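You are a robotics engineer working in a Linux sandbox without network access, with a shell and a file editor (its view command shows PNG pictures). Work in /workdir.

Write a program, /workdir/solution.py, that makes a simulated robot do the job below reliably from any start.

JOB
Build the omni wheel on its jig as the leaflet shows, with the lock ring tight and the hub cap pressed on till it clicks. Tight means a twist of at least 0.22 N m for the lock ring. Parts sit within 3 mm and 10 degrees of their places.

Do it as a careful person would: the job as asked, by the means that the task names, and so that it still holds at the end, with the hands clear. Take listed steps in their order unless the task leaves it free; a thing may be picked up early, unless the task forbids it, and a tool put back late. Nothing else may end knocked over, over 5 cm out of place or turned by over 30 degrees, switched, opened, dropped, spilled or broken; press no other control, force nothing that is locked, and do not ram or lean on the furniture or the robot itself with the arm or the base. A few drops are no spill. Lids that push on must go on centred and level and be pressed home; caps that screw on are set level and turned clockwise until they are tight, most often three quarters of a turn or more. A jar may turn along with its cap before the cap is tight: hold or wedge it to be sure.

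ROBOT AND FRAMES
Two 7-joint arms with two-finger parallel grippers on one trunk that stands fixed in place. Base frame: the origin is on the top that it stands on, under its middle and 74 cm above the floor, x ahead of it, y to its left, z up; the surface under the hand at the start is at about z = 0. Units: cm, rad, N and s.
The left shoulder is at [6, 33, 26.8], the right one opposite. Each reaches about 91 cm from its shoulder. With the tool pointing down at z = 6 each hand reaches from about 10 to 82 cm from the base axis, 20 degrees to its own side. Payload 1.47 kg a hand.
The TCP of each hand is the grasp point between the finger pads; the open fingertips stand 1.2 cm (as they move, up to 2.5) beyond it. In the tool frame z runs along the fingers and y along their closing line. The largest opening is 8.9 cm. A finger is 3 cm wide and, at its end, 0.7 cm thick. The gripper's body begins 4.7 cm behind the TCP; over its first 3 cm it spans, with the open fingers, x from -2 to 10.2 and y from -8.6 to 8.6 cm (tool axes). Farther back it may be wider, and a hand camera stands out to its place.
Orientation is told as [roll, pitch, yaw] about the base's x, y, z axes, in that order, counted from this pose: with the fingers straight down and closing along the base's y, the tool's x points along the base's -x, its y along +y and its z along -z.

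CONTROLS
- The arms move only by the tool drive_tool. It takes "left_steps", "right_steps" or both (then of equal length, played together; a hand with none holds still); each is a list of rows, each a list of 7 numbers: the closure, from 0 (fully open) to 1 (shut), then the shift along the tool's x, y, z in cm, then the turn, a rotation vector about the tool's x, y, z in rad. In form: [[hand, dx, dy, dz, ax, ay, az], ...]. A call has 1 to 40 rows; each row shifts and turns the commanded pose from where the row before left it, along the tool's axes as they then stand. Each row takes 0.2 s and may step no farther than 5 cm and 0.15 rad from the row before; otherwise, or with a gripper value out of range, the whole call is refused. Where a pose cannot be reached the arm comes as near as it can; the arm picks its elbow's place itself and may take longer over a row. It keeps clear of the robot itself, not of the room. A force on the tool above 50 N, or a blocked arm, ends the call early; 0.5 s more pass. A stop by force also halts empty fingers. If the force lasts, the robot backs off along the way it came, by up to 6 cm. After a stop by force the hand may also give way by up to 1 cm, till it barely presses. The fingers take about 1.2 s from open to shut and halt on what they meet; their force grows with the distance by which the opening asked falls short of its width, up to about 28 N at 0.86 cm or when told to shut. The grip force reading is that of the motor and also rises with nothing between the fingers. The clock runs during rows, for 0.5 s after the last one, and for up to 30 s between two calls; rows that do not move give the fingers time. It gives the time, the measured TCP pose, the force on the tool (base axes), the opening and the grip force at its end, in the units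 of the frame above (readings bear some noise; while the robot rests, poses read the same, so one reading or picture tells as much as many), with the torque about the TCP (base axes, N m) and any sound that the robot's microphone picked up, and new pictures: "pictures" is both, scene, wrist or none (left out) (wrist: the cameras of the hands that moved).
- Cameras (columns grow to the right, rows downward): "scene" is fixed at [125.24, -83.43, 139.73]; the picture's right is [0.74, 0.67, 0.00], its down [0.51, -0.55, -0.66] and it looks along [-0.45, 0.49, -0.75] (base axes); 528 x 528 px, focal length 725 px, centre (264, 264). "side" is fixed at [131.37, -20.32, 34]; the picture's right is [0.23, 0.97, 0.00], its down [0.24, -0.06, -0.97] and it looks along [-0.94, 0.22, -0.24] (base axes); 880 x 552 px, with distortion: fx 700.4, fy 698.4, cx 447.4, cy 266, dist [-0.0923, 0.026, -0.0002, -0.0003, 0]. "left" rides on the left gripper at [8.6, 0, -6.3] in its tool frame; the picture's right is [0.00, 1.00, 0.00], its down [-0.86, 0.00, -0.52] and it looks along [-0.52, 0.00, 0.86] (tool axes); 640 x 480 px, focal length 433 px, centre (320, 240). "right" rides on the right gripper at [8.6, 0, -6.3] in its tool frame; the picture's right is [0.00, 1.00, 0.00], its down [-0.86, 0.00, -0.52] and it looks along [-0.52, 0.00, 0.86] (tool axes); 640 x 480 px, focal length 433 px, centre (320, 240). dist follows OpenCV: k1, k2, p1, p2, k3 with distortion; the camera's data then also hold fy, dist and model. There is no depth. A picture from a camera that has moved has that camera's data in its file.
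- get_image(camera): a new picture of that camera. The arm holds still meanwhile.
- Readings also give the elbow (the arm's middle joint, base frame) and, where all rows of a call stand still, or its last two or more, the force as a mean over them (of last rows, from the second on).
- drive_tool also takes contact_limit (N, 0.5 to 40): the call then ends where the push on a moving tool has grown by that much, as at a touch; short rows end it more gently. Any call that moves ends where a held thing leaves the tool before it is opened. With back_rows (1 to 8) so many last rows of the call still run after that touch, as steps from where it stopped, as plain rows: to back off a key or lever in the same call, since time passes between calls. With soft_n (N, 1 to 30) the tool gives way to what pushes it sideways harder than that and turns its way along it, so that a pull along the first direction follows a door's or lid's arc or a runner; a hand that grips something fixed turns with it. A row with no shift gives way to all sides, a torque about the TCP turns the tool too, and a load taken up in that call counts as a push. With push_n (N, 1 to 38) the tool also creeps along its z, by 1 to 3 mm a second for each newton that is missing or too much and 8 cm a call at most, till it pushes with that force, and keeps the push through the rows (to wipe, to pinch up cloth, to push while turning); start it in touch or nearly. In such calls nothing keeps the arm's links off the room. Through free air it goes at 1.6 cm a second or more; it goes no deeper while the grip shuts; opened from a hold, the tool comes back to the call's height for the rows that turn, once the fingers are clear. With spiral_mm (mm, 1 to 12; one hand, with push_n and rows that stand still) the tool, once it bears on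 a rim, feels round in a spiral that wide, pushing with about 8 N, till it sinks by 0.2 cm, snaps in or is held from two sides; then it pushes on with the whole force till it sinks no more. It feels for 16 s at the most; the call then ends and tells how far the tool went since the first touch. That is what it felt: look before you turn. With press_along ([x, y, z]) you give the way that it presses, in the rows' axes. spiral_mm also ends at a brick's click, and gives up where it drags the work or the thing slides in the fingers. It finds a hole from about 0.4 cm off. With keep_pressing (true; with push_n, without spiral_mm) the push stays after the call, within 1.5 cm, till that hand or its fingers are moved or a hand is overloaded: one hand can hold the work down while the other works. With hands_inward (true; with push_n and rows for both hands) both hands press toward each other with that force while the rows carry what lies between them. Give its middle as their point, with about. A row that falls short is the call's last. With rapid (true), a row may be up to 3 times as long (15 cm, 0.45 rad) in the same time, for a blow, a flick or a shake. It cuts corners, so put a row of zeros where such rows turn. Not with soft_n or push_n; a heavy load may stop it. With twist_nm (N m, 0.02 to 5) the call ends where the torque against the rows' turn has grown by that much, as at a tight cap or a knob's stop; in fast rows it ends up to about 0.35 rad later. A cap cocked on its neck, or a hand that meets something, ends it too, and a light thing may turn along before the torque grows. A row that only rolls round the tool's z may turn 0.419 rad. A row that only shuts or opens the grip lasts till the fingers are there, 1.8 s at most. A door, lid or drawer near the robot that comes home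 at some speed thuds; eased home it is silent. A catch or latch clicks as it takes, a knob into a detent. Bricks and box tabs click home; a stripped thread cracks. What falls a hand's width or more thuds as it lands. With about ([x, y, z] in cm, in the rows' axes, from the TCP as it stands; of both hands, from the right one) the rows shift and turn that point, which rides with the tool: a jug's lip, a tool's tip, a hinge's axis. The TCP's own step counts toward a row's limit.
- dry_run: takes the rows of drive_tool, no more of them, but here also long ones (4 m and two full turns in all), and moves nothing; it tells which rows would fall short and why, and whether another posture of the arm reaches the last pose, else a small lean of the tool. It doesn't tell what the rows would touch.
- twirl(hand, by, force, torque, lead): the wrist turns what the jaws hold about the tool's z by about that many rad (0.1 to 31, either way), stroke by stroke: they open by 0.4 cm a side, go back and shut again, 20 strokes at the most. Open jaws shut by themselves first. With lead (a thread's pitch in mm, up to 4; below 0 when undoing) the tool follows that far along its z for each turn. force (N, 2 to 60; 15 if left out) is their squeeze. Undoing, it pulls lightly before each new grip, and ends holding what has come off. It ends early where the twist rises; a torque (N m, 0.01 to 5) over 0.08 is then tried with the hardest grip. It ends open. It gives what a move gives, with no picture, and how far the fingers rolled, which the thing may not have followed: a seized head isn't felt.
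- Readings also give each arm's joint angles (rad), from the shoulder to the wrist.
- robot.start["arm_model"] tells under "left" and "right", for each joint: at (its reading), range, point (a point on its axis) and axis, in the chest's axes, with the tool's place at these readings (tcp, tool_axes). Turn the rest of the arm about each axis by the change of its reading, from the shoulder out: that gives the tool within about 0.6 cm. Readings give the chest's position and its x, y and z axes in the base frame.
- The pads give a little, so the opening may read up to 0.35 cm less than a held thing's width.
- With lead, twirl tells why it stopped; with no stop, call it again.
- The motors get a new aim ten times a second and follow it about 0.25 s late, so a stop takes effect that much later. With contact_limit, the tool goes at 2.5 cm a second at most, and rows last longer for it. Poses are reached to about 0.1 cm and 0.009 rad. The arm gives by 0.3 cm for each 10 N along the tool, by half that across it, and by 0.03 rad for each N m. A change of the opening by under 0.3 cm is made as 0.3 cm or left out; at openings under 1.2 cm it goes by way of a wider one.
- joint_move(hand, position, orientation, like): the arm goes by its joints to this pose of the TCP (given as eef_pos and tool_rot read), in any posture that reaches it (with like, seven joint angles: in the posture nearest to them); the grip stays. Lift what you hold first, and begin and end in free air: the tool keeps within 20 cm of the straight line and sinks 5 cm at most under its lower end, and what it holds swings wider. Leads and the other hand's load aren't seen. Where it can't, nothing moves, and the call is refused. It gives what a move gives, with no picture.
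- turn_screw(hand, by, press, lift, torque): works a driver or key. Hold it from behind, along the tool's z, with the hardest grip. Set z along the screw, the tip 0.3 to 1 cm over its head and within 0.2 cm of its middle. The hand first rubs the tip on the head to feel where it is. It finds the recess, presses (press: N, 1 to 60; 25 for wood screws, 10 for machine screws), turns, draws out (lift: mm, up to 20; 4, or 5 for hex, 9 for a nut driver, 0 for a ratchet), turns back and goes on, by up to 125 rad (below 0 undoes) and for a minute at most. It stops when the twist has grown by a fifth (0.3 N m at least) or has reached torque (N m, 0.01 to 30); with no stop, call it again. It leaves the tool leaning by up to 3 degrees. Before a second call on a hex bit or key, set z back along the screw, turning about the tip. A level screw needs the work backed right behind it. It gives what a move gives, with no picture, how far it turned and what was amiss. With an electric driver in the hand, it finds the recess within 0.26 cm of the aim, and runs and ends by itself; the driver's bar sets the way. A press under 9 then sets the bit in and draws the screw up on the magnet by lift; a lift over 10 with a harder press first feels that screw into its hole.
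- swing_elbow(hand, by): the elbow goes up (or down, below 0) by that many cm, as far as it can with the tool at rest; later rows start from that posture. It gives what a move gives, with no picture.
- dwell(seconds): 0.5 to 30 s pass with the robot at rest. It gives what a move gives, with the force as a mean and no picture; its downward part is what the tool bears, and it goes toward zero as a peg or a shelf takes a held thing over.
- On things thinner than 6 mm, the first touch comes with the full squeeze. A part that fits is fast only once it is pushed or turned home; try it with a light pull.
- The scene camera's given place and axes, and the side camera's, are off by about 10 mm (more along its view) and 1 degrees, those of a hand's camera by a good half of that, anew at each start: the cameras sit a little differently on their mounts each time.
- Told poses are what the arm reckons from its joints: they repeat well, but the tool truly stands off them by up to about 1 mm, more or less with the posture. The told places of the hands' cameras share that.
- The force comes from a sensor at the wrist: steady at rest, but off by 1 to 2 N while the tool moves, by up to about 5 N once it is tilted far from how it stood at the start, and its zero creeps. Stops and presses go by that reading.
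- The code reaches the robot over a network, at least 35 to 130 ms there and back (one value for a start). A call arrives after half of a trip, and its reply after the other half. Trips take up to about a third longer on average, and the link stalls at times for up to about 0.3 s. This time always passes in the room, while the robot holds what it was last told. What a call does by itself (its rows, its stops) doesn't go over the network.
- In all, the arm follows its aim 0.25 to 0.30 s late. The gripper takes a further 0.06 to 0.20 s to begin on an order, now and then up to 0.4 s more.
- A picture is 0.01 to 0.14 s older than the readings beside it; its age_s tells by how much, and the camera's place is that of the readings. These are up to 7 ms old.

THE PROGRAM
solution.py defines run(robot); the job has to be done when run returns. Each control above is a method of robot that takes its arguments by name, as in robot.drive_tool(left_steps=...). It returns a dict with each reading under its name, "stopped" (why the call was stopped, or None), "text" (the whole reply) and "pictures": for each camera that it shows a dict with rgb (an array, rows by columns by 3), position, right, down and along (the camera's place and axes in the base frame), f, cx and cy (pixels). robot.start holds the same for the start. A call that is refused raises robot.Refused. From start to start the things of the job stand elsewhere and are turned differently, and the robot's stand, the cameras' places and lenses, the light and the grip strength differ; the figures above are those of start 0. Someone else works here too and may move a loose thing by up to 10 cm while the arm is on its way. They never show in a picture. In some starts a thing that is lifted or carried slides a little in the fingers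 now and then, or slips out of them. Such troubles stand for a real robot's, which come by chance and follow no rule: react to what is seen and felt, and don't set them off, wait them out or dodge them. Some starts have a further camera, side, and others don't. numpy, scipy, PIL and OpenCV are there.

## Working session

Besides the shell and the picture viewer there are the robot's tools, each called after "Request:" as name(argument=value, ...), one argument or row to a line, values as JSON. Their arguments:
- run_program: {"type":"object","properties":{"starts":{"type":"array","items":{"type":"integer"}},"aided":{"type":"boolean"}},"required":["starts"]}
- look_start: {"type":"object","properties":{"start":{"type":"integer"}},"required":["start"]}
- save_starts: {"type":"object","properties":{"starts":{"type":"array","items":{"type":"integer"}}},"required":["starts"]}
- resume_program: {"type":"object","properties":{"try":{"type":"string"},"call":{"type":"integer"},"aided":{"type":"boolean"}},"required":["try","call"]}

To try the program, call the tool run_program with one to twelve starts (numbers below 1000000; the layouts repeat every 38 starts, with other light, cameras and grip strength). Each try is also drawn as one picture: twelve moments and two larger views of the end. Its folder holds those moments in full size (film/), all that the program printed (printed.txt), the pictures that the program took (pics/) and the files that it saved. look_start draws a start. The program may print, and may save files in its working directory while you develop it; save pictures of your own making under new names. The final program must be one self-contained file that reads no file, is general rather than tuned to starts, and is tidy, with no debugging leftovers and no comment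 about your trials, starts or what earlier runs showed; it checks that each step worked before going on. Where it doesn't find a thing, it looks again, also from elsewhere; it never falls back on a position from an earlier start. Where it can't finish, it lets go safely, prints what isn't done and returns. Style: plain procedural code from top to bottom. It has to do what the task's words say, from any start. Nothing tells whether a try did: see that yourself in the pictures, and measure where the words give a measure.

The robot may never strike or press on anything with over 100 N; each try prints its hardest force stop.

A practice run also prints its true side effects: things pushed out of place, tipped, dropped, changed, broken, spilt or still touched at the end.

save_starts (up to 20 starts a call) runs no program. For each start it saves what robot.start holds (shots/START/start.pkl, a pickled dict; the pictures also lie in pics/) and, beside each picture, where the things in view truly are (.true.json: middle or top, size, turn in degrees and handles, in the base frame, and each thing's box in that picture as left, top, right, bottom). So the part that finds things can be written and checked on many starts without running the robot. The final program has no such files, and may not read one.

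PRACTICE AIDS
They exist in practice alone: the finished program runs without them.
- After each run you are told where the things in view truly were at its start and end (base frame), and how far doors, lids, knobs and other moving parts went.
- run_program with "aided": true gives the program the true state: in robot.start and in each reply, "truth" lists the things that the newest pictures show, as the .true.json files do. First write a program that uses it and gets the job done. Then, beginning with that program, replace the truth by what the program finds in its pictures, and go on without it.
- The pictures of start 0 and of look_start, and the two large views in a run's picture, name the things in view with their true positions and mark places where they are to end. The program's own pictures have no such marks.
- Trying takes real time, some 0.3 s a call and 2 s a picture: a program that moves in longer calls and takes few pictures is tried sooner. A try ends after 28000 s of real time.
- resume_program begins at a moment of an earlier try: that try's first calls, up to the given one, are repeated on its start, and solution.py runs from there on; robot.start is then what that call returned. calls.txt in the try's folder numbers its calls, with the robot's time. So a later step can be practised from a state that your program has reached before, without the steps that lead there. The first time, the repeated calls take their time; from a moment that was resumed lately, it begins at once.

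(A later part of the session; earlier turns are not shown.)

Request:
run_program(
  starts=[2201,2164,2165,2166,2167,2168,2169,2170,2171,2172,2173,2174],
)

```text
start 2201: the program ran to its end; ended at 915 s after 551 calls; force stops 0; side effects: none; picture: runs/072_start2201/film.png
truly, at the start (base frame, cm): wheel hub middle [25.8, -13.4, 2.8], turned -164.0 degrees; grooved plate middle [-4.7, 14.7, 0.5], turned -140.0 degrees; cover plate middle [18.0, 24.6, 0.7], turned -72.0 degrees; roller middle [39.6, -17.7, 2.4], turned -138.0 degrees; roller middle [44.9, -23.8, 2.4], turned 42.0 degrees; roller middle [43.4, -14.4, 2.4], turned -138.0 degrees; roller middle [48.6, -20.4, 2.4], turned 42.0 degrees; roller middle [47.1, -11.1, 2.4], turned -138.0 degrees; roller middle [52.4, -17.0, 2.4], turned -138.0 degrees; lock ring middle [16.1, -20.0, 0.6], turned 71.0 degrees; hub cap middle [45.7, 0.5, 0.8], turned 104.0 degrees; wheel leaflet middle [54.4, 16.1, 13.3], turned -40.0 degrees; roller board middle [46.0, -17.4, 0.7], turned -48.0 degrees
truly, at the end (base frame, cm): wheel hub middle [25.8, 4.6, 5.3], turned -170.0 degrees; grooved plate middle [25.8, 4.6, 4.1], turned -110.0 degrees; cover plate middle [25.8, 4.6, 5.3], turned -51.0 degrees; roller middle [29.1, 0.6, 4.3], turned -50.0 degrees; roller middle [31.0, 5.4, 4.3], turned -170.0 degrees; roller middle [24.0, -0.3, 4.3], turned 70.0 degrees; roller middle [27.7, 9.4, 4.3], turned -111.0 degrees; roller middle [22.5, 8.6, 4.3], turned -51.0 degrees; roller middle [20.7, 3.7, 4.3], turned -171.0 degrees; lock ring middle [25.8, 4.6, 6.5], turned 71.0 degrees; hub cap middle [25.8, 4.6, 8.2], turned 88.0 degrees; wheel leaflet middle [54.4, 16.1, 13.3], turned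 -40.0 degrees; roller board middle [46.0, -17.4, 0.7], turned -48.0 degrees
grooved plate: it slipped out of the fingers
The wheel is built.

start 2164: the program ran to its end; ended at 702 s after 449 calls; force stops 0; side effects: none; picture: runs/072_start2164/film.png
truly, at the start (base frame, cm): wheel hub middle [29.1, 10.0, 2.8], turned -170.0 degrees; grooved plate middle [25.7, 42.5, 0.5], turned 10.0 degrees; cover plate middle [49.5, 30.4, 0.7], turned 74.0 degrees; roller middle [29.7, -9.2, 2.4], turned 169.0 degrees; roller middle [28.0, -17.0, 2.4], turned -11.0 degrees; roller middle [34.6, -10.2, 2.4], turned 169.0 degrees; roller middle [32.9, -18.0, 2.4], turned -11.0 degrees; roller middle [39.5, -11.2, 2.4], turned 169.0 degrees; roller middle [37.9, -19.0, 2.4], turned 169.0 degrees; lock ring middle [33.2, 26.0, 0.6], turned -127.0 degrees; hub cap middle [53.3, 0.2, 0.8], turned -63.0 degrees; roller board middle [33.8, -14.1, 0.7], turned -101.0 degrees; wheel leaflet middle [69.8, 16.9, 13.3], turned -92.0 degrees
truly, at the end (base frame, cm): wheel hub middle [41.5, 15.0, 5.3], turned -155.0 degrees; grooved plate middle [41.5, 15.0, 4.1], turned 24.0 degrees; cover plate middle [41.5, 15.0, 5.3], turned 24.0 degrees; roller middle [41.0, 9.8, 4.3], turned 84.0 degrees; roller middle [45.7, 12.0, 4.3], turned -36.0 degrees; roller middle [37.2, 18.1, 4.3], turned -36.0 degrees; roller middle [36.7, 12.9, 4.3], turned 24.0 degrees; roller middle [42.1, 20.2, 4.3], turned -96.0 degrees; roller middle [46.2, 17.1, 4.3], turned 24.0 degrees; lock ring middle [41.5, 15.0, 6.5], turned -174.0 degrees; hub cap middle [41.5, 15.0, 8.2], turned -64.0 degrees; wheel leaflet middle [69.8, 16.9, 13.3], turned -92.0 degrees; roller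 board middle [33.8, -14.1, 0.7], turned -101.0 degrees
The wheel is built.

start 2165: the program ran to its end; ended at 726 s after 467 calls; force stops 0; side effects: none; picture: runs/072_start2165/film.png
truly, at the start (base frame, cm): wheel hub middle [48.4, -18.6, 2.8], turned 144.0 degrees; grooved plate middle [26.9, 11.4, 0.5], turned -65.0 degrees; cover plate middle [53.3, 13.2, 0.7], turned 13.0 degrees; roller middle [37.7, -35.9, 2.4], turned 150.0 degrees; roller middle [33.6, -42.8, 2.4], turned -30.0 degrees; roller middle [42.0, -38.5, 2.4], turned 150.0 degrees; roller middle [37.9, -45.3, 2.4], turned -30.0 degrees; roller middle [46.3, -41.0, 2.4], turned 150.0 degrees; roller middle [42.3, -47.9, 2.4], turned 150.0 degrees; lock ring middle [21.3, -20.0, 0.6], turned -98.0 degrees; hub cap middle [25.9, -12.3, 0.8], turned -133.0 degrees; wheel leaflet middle [65.4, -28.2, 13.3], turned -93.0 degrees; roller board middle [40.0, -41.9, 0.7], turned -120.0 degrees
truly, at the end (base frame, cm): wheel hub middle [36.5, -20.0, 5.3], turned 145.0 degrees; grooved plate middle [36.5, -20.0, 4.2], turned -95.0 degrees; cover plate middle [36.5, -20.0, 5.3], turned -36.0 degrees; roller middle [40.7, -23.0, 4.3], turned -35.0 degrees; roller middle [32.3, -17.0, 4.3], turned 145.0 degrees; roller middle [36.0, -25.1, 4.3], turned -95.0 degrees; roller middle [37.0, -14.8, 4.3], turned -96.0 degrees; roller middle [41.2, -17.9, 4.3], turned 25.0 degrees; roller middle [31.7, -22.1, 4.3], turned -155.0 degrees; lock ring middle [36.5, -20.0, 6.5], turned -108.0 degrees; hub cap middle [36.5, -20.0, 8.2], turned -120.0 degrees; roller board middle [40.0, -41.9, 0.7], turned -121.0 degrees; wheel leaflet middle [65.4, -28.2, 13.3], turned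 -93.0 degrees
The wheel is built.

start 2166: the program ran to its end; ended at 897 s after 558 calls; force stops 0; side effects: none; picture: runs/072_start2166/film.png
truly, at the start (base frame, cm): wheel hub middle [41.3, -13.4, 2.8], turned 65.0 degrees; grooved plate middle [24.0, -11.8, 0.5], turned -27.0 degrees; cover plate middle [18.3, 11.4, 0.7], turned -5.0 degrees; roller middle [66.2, 2.9, 2.4], turned -87.0 degrees; roller middle [74.2, 3.1, 2.4], turned 93.0 degrees; roller middle [65.9, 7.9, 2.4], turned -87.0 degrees; roller middle [73.9, 8.1, 2.4], turned 93.0 degrees; roller middle [65.7, 12.9, 2.4], turned -87.0 degrees; roller middle [73.7, 13.2, 2.4], turned -87.0 degrees; lock ring middle [32.8, 3.6, 0.6], turned 109.0 degrees; hub cap middle [71.4, -20.3, 0.8], turned -43.0 degrees; wheel leaflet middle [59.8, 34.2, 13.3], turned 0.0 degrees; roller board middle [69.9, 8.0, 0.7], turned 3.0 degrees
truly, at the end (base frame, cm): wheel hub middle [50.0, 6.5, 5.3], turned 55.0 degrees; grooved plate middle [50.0, 6.5, 4.2], turned -65.0 degrees; cover plate middle [50.0, 6.5, 5.3], turned -65.0 degrees; roller middle [55.2, 6.0, 4.3], turned 175.0 degrees; roller middle [53.0, 10.7, 4.3], turned -124.0 degrees; roller middle [52.1, 1.8, 4.3], turned -65.0 degrees; roller middle [44.8, 6.9, 4.3], turned 175.0 degrees; roller middle [47.8, 11.2, 4.3], turned -65.0 degrees; roller middle [47.0, 2.2, 4.3], turned -125.0 degrees; lock ring middle [50.0, 6.5, 6.5], turned 61.0 degrees; hub cap middle [50.0, 6.5, 8.2], turned -13.0 degrees; roller board middle [69.9, 7.8, 0.7], turned 3.0 degrees; wheel leaflet middle [59.8, 34.2, 13.3], turned 0.0 degrees
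cover plate: it slipped out of the fingers
lock ring: it slipped out of the fingers
The wheel is built.

start 2167: the program ran to its end; ended at 737 s after 485 calls; force stops 0; side effects: none; picture: runs/072_start2167/film.png
truly, at the start (base frame, cm): wheel hub middle [31.8, 14.8, 2.8], turned -154.0 degrees; grooved plate middle [-9.3, 18.3, 0.5], turned -15.0 degrees; cover plate middle [18.6, 27.4, 0.7], turned 134.0 degrees; roller middle [33.3, -25.7, 2.4], turned -112.0 degrees; roller middle [40.7, -28.7, 2.4], turned 68.0 degrees; roller middle [35.1, -21.0, 2.4], turned -112.0 degrees; roller middle [42.5, -24.1, 2.4], turned 68.0 degrees; roller middle [37.0, -16.4, 2.4], turned -112.0 degrees; roller middle [44.4, -19.3, 2.4], turned -112.0 degrees; lock ring middle [49.2, -1.3, 0.6], turned 31.0 degrees; hub cap middle [11.5, 5.8, 0.8], turned -99.0 degrees; roller board middle [38.8, -22.6, 0.7], turned -22.0 degrees; wheel leaflet middle [51.6, 21.3, 13.3], turned -44.0 degrees
truly, at the end (base frame, cm): wheel hub middle [25.8, 4.6, 5.3], turned -169.0 degrees; grooved plate middle [25.8, 4.6, 4.1], turned 71.0 degrees; cover plate middle [25.8, 4.6, 5.3], turned -169.0 degrees; roller middle [24.1, -0.4, 4.3], turned 71.0 degrees; roller middle [29.2, 0.7, 4.3], turned -49.0 degrees; roller middle [31.0, 5.6, 4.3], turned -169.0 degrees; roller middle [22.3, 8.5, 4.3], turned -49.0 degrees; roller middle [27.4, 9.5, 4.3], turned 71.0 degrees; roller middle [20.6, 3.6, 4.3], turned 11.0 degrees; lock ring middle [25.8, 4.6, 6.5], turned -30.0 degrees; hub cap middle [25.8, 4.6, 8.2], turned -69.0 degrees; wheel leaflet middle [51.6, 21.3, 13.3], turned -44.0 degrees; roller board middle [38.8, -22.6, 0.7], turned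 -22.0 degrees
The wheel is built.

start 2168: the program ran to its end; ended at 784 s after 501 calls; force stops 0; side effects: none; picture: runs/072_start2168/film.png
truly, at the start (base frame, cm): wheel hub middle [37.5, -22.6, 2.8], turned -166.0 degrees; grooved plate middle [16.4, 8.9, 0.5], turned 93.0 degrees; cover plate middle [35.3, 16.6, 0.7], turned 51.0 degrees; roller middle [25.3, -40.9, 2.4], turned 169.0 degrees; roller middle [23.7, -48.7, 2.4], turned -11.0 degrees; roller middle [30.2, -41.9, 2.4], turned 169.0 degrees; roller middle [28.6, -49.7, 2.4], turned -11.0 degrees; roller middle [35.1, -42.8, 2.4], turned 169.0 degrees; roller middle [33.6, -50.7, 2.4], turned 169.0 degrees; lock ring middle [10.1, -23.8, 0.6], turned 73.0 degrees; hub cap middle [7.8, -8.4, 0.8], turned -58.0 degrees; wheel leaflet middle [55.6, -22.2, 13.3], turned -91.0 degrees
truly, at the end (base frame, cm): wheel hub middle [26.5, -20.0, 5.3], turned -154.0 degrees; grooved plate middle [26.5, -20.0, 4.1], turned 86.0 degrees; cover plate middle [26.5, -20.0, 5.3], turned 25.0 degrees; roller middle [30.8, -23.0, 4.3], turned 146.0 degrees; roller middle [31.2, -17.7, 4.3], turned -155.0 degrees; roller middle [21.7, -22.3, 4.3], turned 25.0 degrees; roller middle [26.9, -14.8, 4.3], turned -95.0 degrees; roller middle [26.1, -25.2, 4.3], turned -96.0 degrees; roller middle [22.2, -17.1, 4.3], turned 145.0 degrees; lock ring middle [26.5, -20.0, 6.5], turned 49.0 degrees; hub cap middle [26.5, -20.0, 8.2], turned -29.0 degrees; wheel leaflet middle [55.6, -22.2, 13.3], turned -91.0 degrees; roller board middle [29.3, -45.8, 0.7], turned -101.0 degrees
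The wheel is built.

start 2169: the program ran to its end; ended at 736 s after 503 calls; force stops 0; side effects: none; picture: runs/072_start2169/film.png
truly, at the start (base frame, cm): wheel hub middle [52.2, 8.0, 2.8], turned -104.0 degrees; grooved plate middle [85.9, 13.8, 0.5], turned 125.0 degrees; cover plate middle [81.7, -8.1, 0.7], turned 17.0 degrees; roller middle [37.7, 13.3, 2.4], turned 93.0 degrees; roller middle [29.7, 13.0, 2.4], turned -87.0 degrees; roller middle [37.9, 8.3, 2.4], turned 93.0 degrees; roller middle [29.9, 8.0, 2.4], turned -87.0 degrees; roller middle [38.1, 3.3, 2.4], turned 93.0 degrees; roller middle [30.1, 3.0, 2.4], turned 93.0 degrees; lock ring middle [23.3, -9.7, 0.6], turned 40.0 degrees; hub cap middle [63.4, -12.7, 0.8], turned -66.0 degrees; wheel leaflet middle [42.0, -35.1, 13.3], turned 177.0 degrees; roller board middle [33.9, 8.2, 0.7], turned -177.0 degrees
truly, at the end (base frame, cm): wheel hub middle [50.0, -6.5, 5.3], turned -124.0 degrees; grooved plate middle [50.0, -6.5, 4.2], turned -5.0 degrees; cover plate middle [50.0, -6.5, 5.3], turned -5.0 degrees; roller middle [47.8, -1.8, 4.3], turned 115.0 degrees; roller middle [44.9, -6.0, 4.3], turned 176.0 degrees; roller middle [47.0, -10.8, 4.3], turned 55.0 degrees; roller middle [55.3, -6.9, 4.3], turned 175.0 degrees; roller middle [53.0, -2.2, 4.3], turned -125.0 degrees; roller middle [52.3, -11.2, 4.3], turned 115.0 degrees; lock ring middle [50.0, -6.5, 6.5], turned 52.0 degrees; hub cap middle [50.0, -6.5, 8.2], turned -52.0 degrees; roller board middle [33.9, 8.5, 0.7], turned -178.0 degrees; wheel leaflet middle [42.0, -35.1, 13.3], turned 177.0 degrees
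The wheel is built.

start 2170: the program ran to its end; ended at 882 s after 500 calls; force stops 0; side effects: none; picture: runs/072_start2170/film.png
truly, at the start (base frame, cm): wheel hub middle [40.8, -27.7, 2.8], turned -114.0 degrees; grooved plate middle [17.9, -14.1, 0.5], turned -102.0 degrees; cover plate middle [36.4, -6.1, 0.7], turned -96.0 degrees; roller middle [27.6, -50.5, 2.4], turned 164.0 degrees; roller middle [25.3, -58.1, 2.4], turned -16.0 degrees; roller middle [32.4, -51.9, 2.4], turned 164.0 degrees; roller middle [30.1, -59.5, 2.4], turned -16.0 degrees; roller middle [37.2, -53.3, 2.4], turned 164.0 degrees; roller middle [35.0, -61.0, 2.4], turned 164.0 degrees; lock ring middle [26.3, -39.8, 0.6], turned 118.0 degrees; hub cap middle [17.7, -40.4, 0.8], turned 94.0 degrees; roller board middle [31.3, -55.7, 0.7], turned -106.0 degrees; wheel leaflet middle [56.8, -35.1, 13.3], turned -91.0 degrees
truly, at the end (base frame, cm): wheel hub middle [31.5, -25.0, 5.3], turned -93.0 degrees; grooved plate middle [31.5, -25.0, 4.1], turned -93.0 degrees; cover plate middle [31.5, -25.0, 5.3], turned -93.0 degrees; roller middle [36.2, -22.6, 4.3], turned -153.0 degrees; roller middle [31.8, -19.7, 4.3], turned -93.0 degrees; roller middle [27.1, -22.0, 4.3], turned -33.0 degrees; roller middle [26.9, -27.3, 4.3], turned -153.0 degrees; roller middle [31.2, -30.2, 4.3], turned 87.0 degrees; roller middle [35.8, -27.8, 4.3], turned -33.0 degrees; lock ring middle [31.5, -25.0, 6.5], turned 91.0 degrees; hub cap middle [31.5, -25.0, 8.2], turned 138.0 degrees; wheel leaflet middle [56.8, -35.1, 13.3], turned -91.0 degrees; roller board middle [31.2, -55.7, 0.7], turned -107.0 degrees
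hub: no hand reaches it
hub cap: no free way for the left arm
hub cap: no free way for the left arm
hub cap: the right hand fell short
The wheel is built.

start 2171: the program ran to its end; ended at 703 s after 461 calls; force stops 0; side effects: none; picture: runs/072_start2171/film.png
truly, at the start (base frame, cm): wheel hub middle [41.2, -18.1, 2.8], turned 141.0 degrees; grooved plate middle [70.7, 11.4, 0.5], turned 45.0 degrees; cover plate middle [78.4, -14.2, 0.7], turned -116.0 degrees; roller middle [33.9, -0.1, 2.4], turned 64.0 degrees; roller middle [26.8, 3.4, 2.4], turned -116.0 degrees; roller middle [31.8, -4.6, 2.4], turned 64.0 degrees; roller middle [24.6, -1.1, 2.4], turned -116.0 degrees; roller middle [29.6, -9.1, 2.4], turned 64.0 degrees; roller middle [22.4, -5.7, 2.4], turned 64.0 degrees; lock ring middle [25.1, -18.1, 0.6], turned -146.0 degrees; hub cap middle [54.0, 9.2, 0.8], turned 125.0 degrees; wheel leaflet middle [42.4, -33.9, 13.3], turned -180.0 degrees; roller board middle [28.2, -2.9, 0.7], turned 154.0 degrees
truly, at the end (base frame, cm): wheel hub middle [50.0, -6.5, 5.3], turned 175.0 degrees; grooved plate middle [50.0, -6.5, 4.2], turned -4.0 degrees; cover plate middle [50.0, -6.5, 5.3], turned 56.0 degrees; roller middle [52.3, -11.3, 4.3], turned -64.0 degrees; roller middle [55.2, -6.9, 4.3], turned 176.0 degrees; roller middle [47.7, -1.9, 4.3], turned 116.0 degrees; roller middle [47.1, -10.8, 4.3], turned 56.0 degrees; roller middle [44.8, -6.2, 4.3], turned -4.0 degrees; roller middle [52.9, -2.2, 4.3], turned -124.0 degrees; lock ring middle [50.0, -6.5, 6.5], turned -154.0 degrees; hub cap middle [50.0, -6.5, 8.2], turned 111.0 degrees; wheel leaflet middle [42.4, -33.9, 13.3], turned -180.0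 degrees; roller board middle [28.3, -2.8, 0.7], turned 154.0 degrees
The wheel is built.

start 2172: the program ran to its end; ended at 803 s after 498 calls; force stops 0; side effects: none; picture: runs/072_start2172/film.png
truly, at the start (base frame, cm): wheel hub middle [18.8, -10.2, 2.8], turned 81.0 degrees; grooved plate middle [10.3, 13.9, 0.5], turned 111.0 degrees; cover plate middle [32.0, 3.1, 0.7], turned -66.0 degrees; roller middle [15.6, -42.9, 2.4], turned -168.0 degrees; roller middle [17.2, -50.7, 2.4], turned 12.0 degrees; roller middle [20.5, -41.8, 2.4], turned -168.0 degrees; roller middle [22.1, -49.7, 2.4], turned 12.0 degrees; roller middle [25.4, -40.8, 2.4], turned -168.0 degrees; roller middle [27.0, -48.7, 2.4], turned -168.0 degrees; lock ring middle [28.6, -30.9, 0.6], turned -22.0 degrees; hub cap middle [16.8, -24.1, 0.8], turned -113.0 degrees; wheel leaflet middle [54.7, -16.1, 13.3], turned -89.0 degrees
truly, at the end (base frame, cm): wheel hub middle [26.5, -15.0, 5.3], turned 86.0 degrees; grooved plate middle [26.5, -15.0, 4.2], turned 26.0 degrees; cover plate middle [26.5, -15.0, 5.3], turned -94.0 degrees; roller middle [26.2, -20.1, 4.3], turned -94.0 degrees; roller middle [30.8, -17.8, 4.3], turned -34.0 degrees; roller middle [21.8, -17.2, 4.3], turned -153.0 degrees; roller middle [31.1, -12.7, 4.3], turned 26.0 degrees; roller middle [22.2, -12.0, 4.3], turned 145.0 degrees; roller middle [26.9, -9.8, 4.3], turned -94.0 degrees; lock ring middle [26.5, -15.0, 6.5], turned -42.0 degrees; hub cap middle [26.5, -15.0, 8.2], turned -98.0 degrees; wheel leaflet middle [54.7, -16.1, 13.3], turned -89.0 degrees; roller board middle [21.2, -45.8, 0.7], turned -79.0 degrees
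grooved plate: it has been moved
The wheel is built.

start 2173: the program ran to its end; ended at 774 s after 488 calls; force stops 0; side effects: none; picture: runs/072_start2173/film.png
truly, at the start (base frame, cm): wheel hub middle [28.2, -14.7, 2.8], turned 44.0 degrees; grooved plate middle [36.8, 10.7, 0.5], turned -68.0 degrees; cover plate middle [55.3, 27.6, 0.7], turned -130.0 degrees; roller middle [29.8, -29.2, 2.4], turned 159.0 degrees; roller middle [26.8, -36.6, 2.4], turned -21.0 degrees; roller middle [34.4, -31.0, 2.4], turned 159.0 degrees; roller middle [31.4, -38.5, 2.4], turned -21.0 degrees; roller middle [39.1, -32.9, 2.4], turned 159.0 degrees; roller middle [36.2, -40.3, 2.4], turned 159.0 degrees; lock ring middle [50.0, -24.4, 0.6], turned 150.0 degrees; hub cap middle [38.0, -18.5, 0.8], turned 60.0 degrees; roller board middle [32.9, -34.8, 0.7], turned -111.0 degrees; wheel leaflet middle [68.8, -5.7, 13.3], turned -85.0 degrees
truly, at the end (base frame, cm): wheel hub middle [41.5, -5.0, 5.3], turned 87.0 degrees; grooved plate middle [41.5, -5.0, 4.1], turned -93.0 degrees; cover plate middle [41.5, -5.0, 5.3], turned 147.0 degrees; roller middle [45.9, -7.8, 4.3], turned -33.0 degrees; roller middle [41.8, 0.2, 4.3], turned -93.0 degrees; roller middle [41.2, -10.2, 4.3], turned 87.0 degrees; roller middle [46.2, -2.7, 4.3], turned -153.0 degrees; roller middle [37.1, -2.2, 4.3], turned -33.0 degrees; roller middle [36.9, -7.3, 4.3], turned -153.0 degrees; lock ring middle [41.5, -5.0, 6.5], turned 122.0 degrees; hub cap middle [41.5, -5.0, 8.2], turned 71.0 degrees; wheel leaflet middle [68.8, -5.7, 13.3], turned -85.0 degrees; roller board middle [32.9, -34.7, 0.7], turned -111.0 degrees
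cover plate: it has been moved
The wheel is built.

start 2174: the program ran to its end; ended at 740 s after 482 calls; force stops 0; side effects: none; picture: runs/072_start2174/film.png
truly, at the start (base frame, cm): wheel hub middle [73.9, 3.5, 2.8], turned 101.0 degrees; grooved plate middle [53.8, 15.7, 0.5], turned 68.0 degrees; cover plate middle [86.2, -6.5, 0.7], turned -156.0 degrees; roller middle [28.9, -5.5, 2.4], turned 128.0 degrees; roller middle [22.5, -10.4, 2.4], turned -52.0 degrees; roller middle [32.0, -9.4, 2.4], turned 128.0 degrees; roller middle [25.6, -14.3, 2.4], turned -52.0 degrees; roller middle [35.0, -13.4, 2.4], turned 128.0 degrees; roller middle [28.8, -18.3, 2.4], turned 128.0 degrees; lock ring middle [27.5, 15.6, 0.6], turned -124.0 degrees; hub cap middle [71.7, -6.3, 0.8], turned -167.0 degrees; roller board middle [28.8, -11.9, 0.7], turned -142.0 degrees; wheel leaflet middle [55.6, -35.8, 13.3], turned -180.0 degrees
truly, at the end (base frame, cm): wheel hub middle [60.0, -6.5, 5.3], turned 115.0 degrees; grooved plate middle [60.0, -6.5, 4.1], turned 55.0 degrees; cover plate middle [60.0, -6.5, 5.3], turned -65.0 degrees; roller middle [54.9, -6.0, 4.3], turned 174.0 degrees; roller middle [63.0, -2.3, 4.3], turned 55.0 degrees; roller middle [62.2, -11.2, 4.3], turned -64.0 degrees; roller middle [57.8, -1.7, 4.3], turned -65.0 degrees; roller middle [65.1, -6.9, 4.3], turned -5.0 degrees; roller middle [57.0, -10.8, 4.3], turned -125.0 degrees; lock ring middle [60.0, -6.5, 6.5], turned 166.0 degrees; hub cap middle [60.0, -6.5, 8.2], turned -168.0 degrees; wheel leaflet middle [55.6, -35.8, 13.3], turned -180.0 degrees; roller board middle [28.7, -11.8, 0.7], turned -142.0 degrees
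The wheel is built.
```

```bash
cd /workdir && cmp solution.py fallback_072.py && echo same && wc -l solution.py && python3 -m py_compile solution.py && grep -nE "truth|open\(|imread|pickle|imwrite|\.save\(" solution.py | head; ls -d */ | head -50
```

```text
same
1937 solution.py
__pycache__/
pics/
runs/
shots/
snap/
src/
src_038/
src_047/
src_057/
src_064/
src_070/
src_072/
start0/
```

```bash
cd /workdir && ls runs | tail -14; grep -nE "#" solution.py | head -80; grep -niE "trial|\btry [0-9]|start [0-9]|earlier run|debug" solution.py | head
```

```text
070_start2163
071_start2163
072_start2164
072_start2165
072_start2166
072_start2167
072_start2168
072_start2169
072_start2170
072_start2171
072_start2172
072_start2173
072_start2174
072_start2201
26:# ---------------------------------------------------------------- poses
88:# ---------------------------------------------------------------- shapes: lists of convex pieces, from the top down
141:        "hub cap": 0.55}  # the share of a part's outline that has to show for it to count as seen
186:# ---------------------------------------------------------------- pictures
188:MOUNT = {name: np.zeros(6) for name in ("scene", "side", *HANDS)}  # how each camera sits off its told place
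189:EDGE = {"red": 0.04, "green": 0.04, "blue": 0.04, "yellow": 0.04, "black": 0.04, "metal": 0.02}  # faintest that counts
190:NARROW, WIDE = (8, 5, 3, 2.5), (12, 8, 5, 3, 2.5)  # how many pixels a fit looks round for edges, step by step
346:    tolerance = 2.0 if kind == "lock ring" else 1.2  # in pixels; the ring's rim is fluted
577:# ---------------------------------------------------------------- the arms and what they must keep clear of
579:SIDE = {"left": -1.0, "right": 1.0}  # the left arm is the mirror image of the right one
586:FLIGHT = HUB_HIGH + 0.7  # on their way, the arms and their loads stay above this height
589:# (link, from, to, radius); links 0-3 count from the shoulder, 4-5 from the elbow, 6 from the wrist, 7 from the TCP
603:NOW = {}  # the robot, its last reading, and for each hand its closure and what it holds
604:ROOM = {}  # name: faces of a convex obstacle, as rows of outward normal and offset
746:        twin = same.reshape(2, 2, -1, 7)[:, ::-1].reshape(-1, 7)  # the upper arm may pass through the upright
820:# ---------------------------------------------------------------- moving and looking
955:    if make_room(hand, postures) < 3.5:  # this arm may itself be what hems the other one in
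1010:# ---------------------------------------------------------------- finding things
1012:SEEN = {kind: [] for kind in SHAPES}  # (score, pose) of the loose things; the score is over 1 if seen from close by
1013:BUILT = {}  # name: (kind, pose) of the jig and of the parts on it
1016:ASKEW = 3.0  # the height noted for a part whose attitude is not known
1194:    if kind == "hub":  # it shows well against the jig's black base
1214:        else:  # the ring and the grooved plate look alike from both sides
1256:        middle = shift(*np.mean(sightings, 0), heading(jig))  # the camera's offset cancels out round the jig
1297:# ---------------------------------------------------------------- handling parts
1300:# width in the fingers, opening round it, height of the fingertips over the part's origin, turn of the tool on it
1304:PLATE_BY_RIM = (4.8, 6.2, 0.3, np.pi / 2)  # leaning fingers reach the rim round the plate's hole with their corners
1305:BY_SPOKE = (2.7, 4.6)  # the fingers close behind the head of a plate's spoke
1306:# width and height of the band by which a part is gripped after a fall
1308:# the greatest lean of the fingers with which a part can be built in
1310:# heights of the part's origin where it first meets the wheel and where it comes to stand, and what it is aimed by
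1314:HOME = {"lock ring": 6.0, "hub cap": 7.4}  # heights once screwed down or pressed on
1315:STRUCK = {"grooved plate": "hub", "roller": "roller", "cover plate": "roller"}  # what a falling part may knock loose
1317:TWIST = 0.35  # N m, safely above the 0.22 that counts as tight
1318:ROLLER_DROP = 0.7  # the spokes keep the fingers from going lower
1331:    middling = np.clip(0.45 / np.tan(2 * abs(tilt) + 1e-6), -0.3, 1.2)  # keeps the line of contact well inside the pads
1401:        weight = np.exp(1j * SIXTH * np.arange(6))  # the loose plate tips if its load is more lopsided than one roller
1580:    if opening(hand) > 7:  # a finger wedges between the grooved plate's spokes, and a small lean frees it
1623:    lean = upright_lean(load) if abs(load[1, 2]) < 0.9 else 0.0  # held by its ends, it stays on its side
1624:    if abs(lean - np.clip(lean, -0.5, 1.05)) > 1.8:  # it can't even be stood on its edge, so it is laid down flat
1664:    if apart(pose, axis) < 1.2 and pose[2, 2] > 0.7 and kind != "roller":  # cocked, it would draw the hub up with it
1676:# ---------------------------------------------------------------- building
1738:    slack = freedom(kind, 0.5, 0.5, 0.1 * (kind != "hub cap"), 0.1)  # the cap is too round to show a lean
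```

```bash
cd /workdir && sed -n 1,200p solution.py
```

```text
"""Builds the omni wheel on its jig: hub, grooved plate, six rollers, cover plate, lock ring, hub cap.

Lengths are in cm and angles in rad. A pose is a 4 x 4 matrix in the base frame.
"""
import contextlib

import cv2
import numpy as np
from scipy.sparse.csgraph import dijkstra
from scipy.spatial.distance import cdist
from scipy.spatial.transform import Rotation

HANDS = ("left", "right")
SIXTH = np.pi / 3
DICE = np.random.default_rng(0)


class Trouble(Exception):
    """A step did not work out."""


class Blocked(Trouble):
    """An arm could not go where it was meant to."""


# ---------------------------------------------------------------- poses

def spin(axis, angle):
    """Rotation matrices about x, y or z (axis 0, 1, 2) for one angle or an array of them."""
    angle = np.asarray(angle, float)
    i, j = (axis + 1) % 3, (axis + 2) % 3
    m = np.zeros(angle.shape + (3, 3))
    m[..., axis, axis] = 1
    m[..., i, i] = m[..., j, j] = np.cos(angle)
    m[..., j, i] = np.sin(angle)
    m[..., i, j] = -np.sin(angle)
    return m


def frame(position=(0, 0, 0), rotation=np.eye(3)):
    pose = np.eye(4)
    pose[:3, :3], pose[:3, 3] = rotation, position
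    return pose


def shift(x=0.0, y=0.0, z=0.0, yaw=0.0):
    return frame((x, y, z), spin(2, yaw))


def nudge(six):
    return frame(six[:3], Rotation.from_rotvec(six[3:6]).as_matrix())


def between(a, b):
    """Shift and rotation vector that lead from pose a to pose b, in the axes of a."""
    step = np.linalg.inv(a) @ b
    return np.r_[step[:3, 3], Rotation.from_matrix(step[:3, :3]).as_rotvec()]


def apply(pose, points):
    return np.asarray(points, float) @ pose[:3, :3].T + pose[:3, 3]


def heading(pose):
    return np.arctan2(pose[1, 0], pose[0, 0])


def wrap(angle, period=2 * np.pi):
    return (angle + period / 2) % period - period / 2


def apart(a, b):
    return np.linalg.norm(a[:2, 3] - b[:2, 3])


def lift(pose, height):
    """A shift along the axis of a thing that stands about upright, else straight up."""
    return shift(*height * (pose if pose[2, 2] > 0.95 else np.eye(4))[:3, 2])


def leaning(angle):
    return frame(rotation=spin(1, angle))


DOWN = frame(rotation=np.diag([-1.0, 1.0, -1.0]))


# ---------------------------------------------------------------- shapes: lists of convex pieces, from the top down

def turned(profile, sides=48, x=0.0, y=0.0):
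    """Corner points of a round or hexagonal body; the profile lists (distance to the flats, height)."""
    a = (np.arange(sides) + 0.5) * 2 * np.pi / sides
    k = 1 / np.cos(np.pi / sides)
    return np.vstack([np.c_[x + k * r * np.cos(a), y + k * r * np.sin(a), np.full(sides, z)] for r, z in profile])


def slab(corners, low, high):
    return np.array([(x, y, z) for z in (low, high) for x, y in corners], float)


def oblong(half_x, half_y, low, high):
    return slab([(-half_x, -half_y), (half_x, -half_y), (half_x, half_y), (-half_x, half_y)], low, high)


def spoked(height):
    """A plate with a hexagonal hole and six spokes; a roller's bay lies along x."""
    rim = [(6.34 * np.sin(a), 6.34 * np.cos(a)) for a in np.linspace(-0.232, 0.232, 5)]
    sector = [slab(rim + [(0.42, 4.38), (-0.42, 4.38)], 0, height),
              slab([(-0.42, 2.3), (0.42, 2.3), (0.42, 4.5), (-0.42, 4.5)], 0, height),
              slab([(1.46, -0.843), (2.4, -1.386), (2.4, 1.386), (1.46, 0.843)], 0, height)]
    return [piece @ spin(2, k * SIXTH) for k in range(6) for piece in sector]


JIG_SEAT, JIG_POST = 2.5, 3.8
JIG_HALF = (8.49, 4.47)
SCREWS = [(x, y) for x in (-7.44, 7.44) for y in (-3.42, 3.42)]
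FLANGE, PLATE_THICK, COVER_THICK, COVER_HIGH, HUB_HIGH = 1.2, 0.9, 0.4, 1.4, 5.6
RING_HIGH, CAP_HIGH = 1.12, 1.5
ROLLER_R, ROLLER_ORBIT, BOARD_TOP = 1.35, 5.2, 1.0
BARREL = [(1.355 - 0.109 * z * z, z) for z in np.linspace(-1.58, 1.58, 9)]

SHAPES = {
    "jig": [*(turned([(0.425, 1.03)], 24, x, y) for x, y in SCREWS),
            turned([(2.04, 2.36)]), oblong(*JIG_HALF, 0, 0.82)],
    "hub": [turned([(0.575, HUB_HIGH)]), turned([(0.7, 4.89), (0.7, 5.35), (0.575, HUB_HIGH)]),
            turned([(1.095, 3.44), (1.095, 4.66), (0.96, 4.89)]),
            turned([(1.41, 3.09), (1.15, 3.44)], 6), turned([(1.41, FLANGE), (1.41, 3.09)], 6),
            turned([(2.19, FLANGE)]), turned([(2.19, 0), (2.19, FLANGE)]), turned([(2.19, 0)])],
    "grooved plate": spoked(PLATE_THICK),
    "cover plate": spoked(COVER_THICK) + [turned([(2.17, 0), (2.17, COVER_HIGH)])],
    "roller": [turned(BARREL, 32) @ spin(1, np.pi / 2)],
    "lock ring": [turned([(2.26, 0), (2.26, RING_HIGH)])],
    "hub cap": [turned([(1.36, 0), (1.36, 1.12), (1.3, 1.24), (0.75, 1.4), (0.3, CAP_HIGH)])],
    "board": [oblong(8.0, 7.8, 0, BOARD_TOP)],
}
COLOUR = {"jig": "black", "hub": "metal", "grooved plate": "black", "cover plate": "red", "roller": "green",
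          "lock ring": "blue", "hub cap": "yellow", "board": "wood"}
PERIOD = {"jig": np.pi, "hub": SIXTH, "grooved plate": SIXTH, "cover plate": SIXTH, "roller": np.pi,
          "lock ring": 0.0, "hub cap": 0.0, "board": np.pi / 2}
SURE = {"jig": 0.55, "hub": 0.4, "grooved plate": 0.45, "cover plate": 0.5, "roller": 0.55, "lock ring": 0.55,
        "hub cap": 0.55}  # the share of a part's outline that has to show for it to count as seen

LEAFLET_FACE = frame((0, -9.5, 0.2), spin(0, 1.082))
LEAFLET = np.array([(x, y, z) for x in (-21, 21) for y, z in ((-9.65, 0), (4.6, 26.7), (9.65, 0))])
LEAFLET_PRINT = {"black": [(-17.7, 23.2), (-13, 22.2), (5, 23.6), (-8, 3.1), (-14, 4.7), (13.7, 6.6), (6, 3.1)],
                 "red": [(-15, 14.7), (-10, 6.4), (9.9, 7.3), (9.9, 2.3)],
                 "green": [(15.2, 22.3), (15.4, 24.5), (-10.4, 4.9), (-13, 6.1), (7.1, 4.8), (12.6, 4.8)],
                 "blue": [(-6.1, 14.3), (-4, 14.3), (-1, 17.6)],
                 "yellow": [(5, 14.3), (9, 17.6), (9.9, 4.8), (-10.2, 8.3)],
                 "blank": [(15, 14), (18, 11), (13, 11), (13, 17), (0, 4), (-3, 7.5), (2.5, 6), (-18, 8), (-17, 2),
                           (17.5, 5), (10, 28.5), (17, 28.5), (-8.7, 15.5), (1, 14.5), (-9, 24), (-18, 19.5),
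                           (9.5, 23.5)]}


def corners_of(kind):
    return np.vstack(SHAPES[kind])


def middle_of(kind):
    return (corners_of(kind).min(0) + corners_of(kind).max(0)) / 2


def radius_of(kind):
    return np.linalg.norm(corners_of(kind)[:, :2], axis=1).max()


def lowest(kind, pose):
    return apply(pose, corners_of(kind))[:, 2].min()


def turned_over(kind, pose):
    return pose @ shift(*middle_of(kind)) @ leaning(np.pi) @ shift(*-middle_of(kind))


def tip_reach(width):
    """How far the fingertips stand beyond the TCP at this opening."""
    return 1.2 + np.sqrt(5.5 ** 2 - (width / 2 - 0.89) ** 2) - 4.2


def finger_shapes(width):
    tip = tip_reach(width)
    side = [(-0.03, 0.03), (0.75, 0.03), (1.2, -2.0), (3.2, -6.0), (-0.03, -6.0)]
    return [np.array([(x, s * (width / 2 + y), tip + z) for x in (-1.53, 1.53) for y, z in side]) for s in (-1, 1)]


# ---------------------------------------------------------------- pictures

MOUNT = {name: np.zeros(6) for name in ("scene", "side", *HANDS)}  # how each camera sits off its told place
EDGE = {"red": 0.04, "green": 0.04, "blue": 0.04, "yellow": 0.04, "black": 0.04, "metal": 0.02}  # faintest that counts
NARROW, WIDE = (8, 5, 3, 2.5), (12, 8, 5, 3, 2.5)  # how many pixels a fit looks round for edges, step by step
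VAST = (100, 80, 60, 45, 34, 24, 18, *WIDE)


def camera(shot):
    return shot["camera"] @ nudge(MOUNT[shot["name"]])


def project(shot, points, pose=None):
    """Pixels of points given in the base frame; what is out of the lens's reach lands far outside the picture."""
    pose = camera(shot) if pose is None else pose
```

```bash
cd /workdir && ls runs/072_start2170 runs/072_start2166; cat runs/072_start2170/printed.txt | tail -30
```

```text
runs/072_start2166:
calls.txt
film
film.png
pics
printed.txt
solution.py

runs/072_start2170:
calls.txt
film
film.png
pics
printed.txt
solution.py
hub: no hand reaches it
hub cap: no free way for the left arm
hub cap: no free way for the left arm
hub cap: the right hand fell short
The wheel is built.
```

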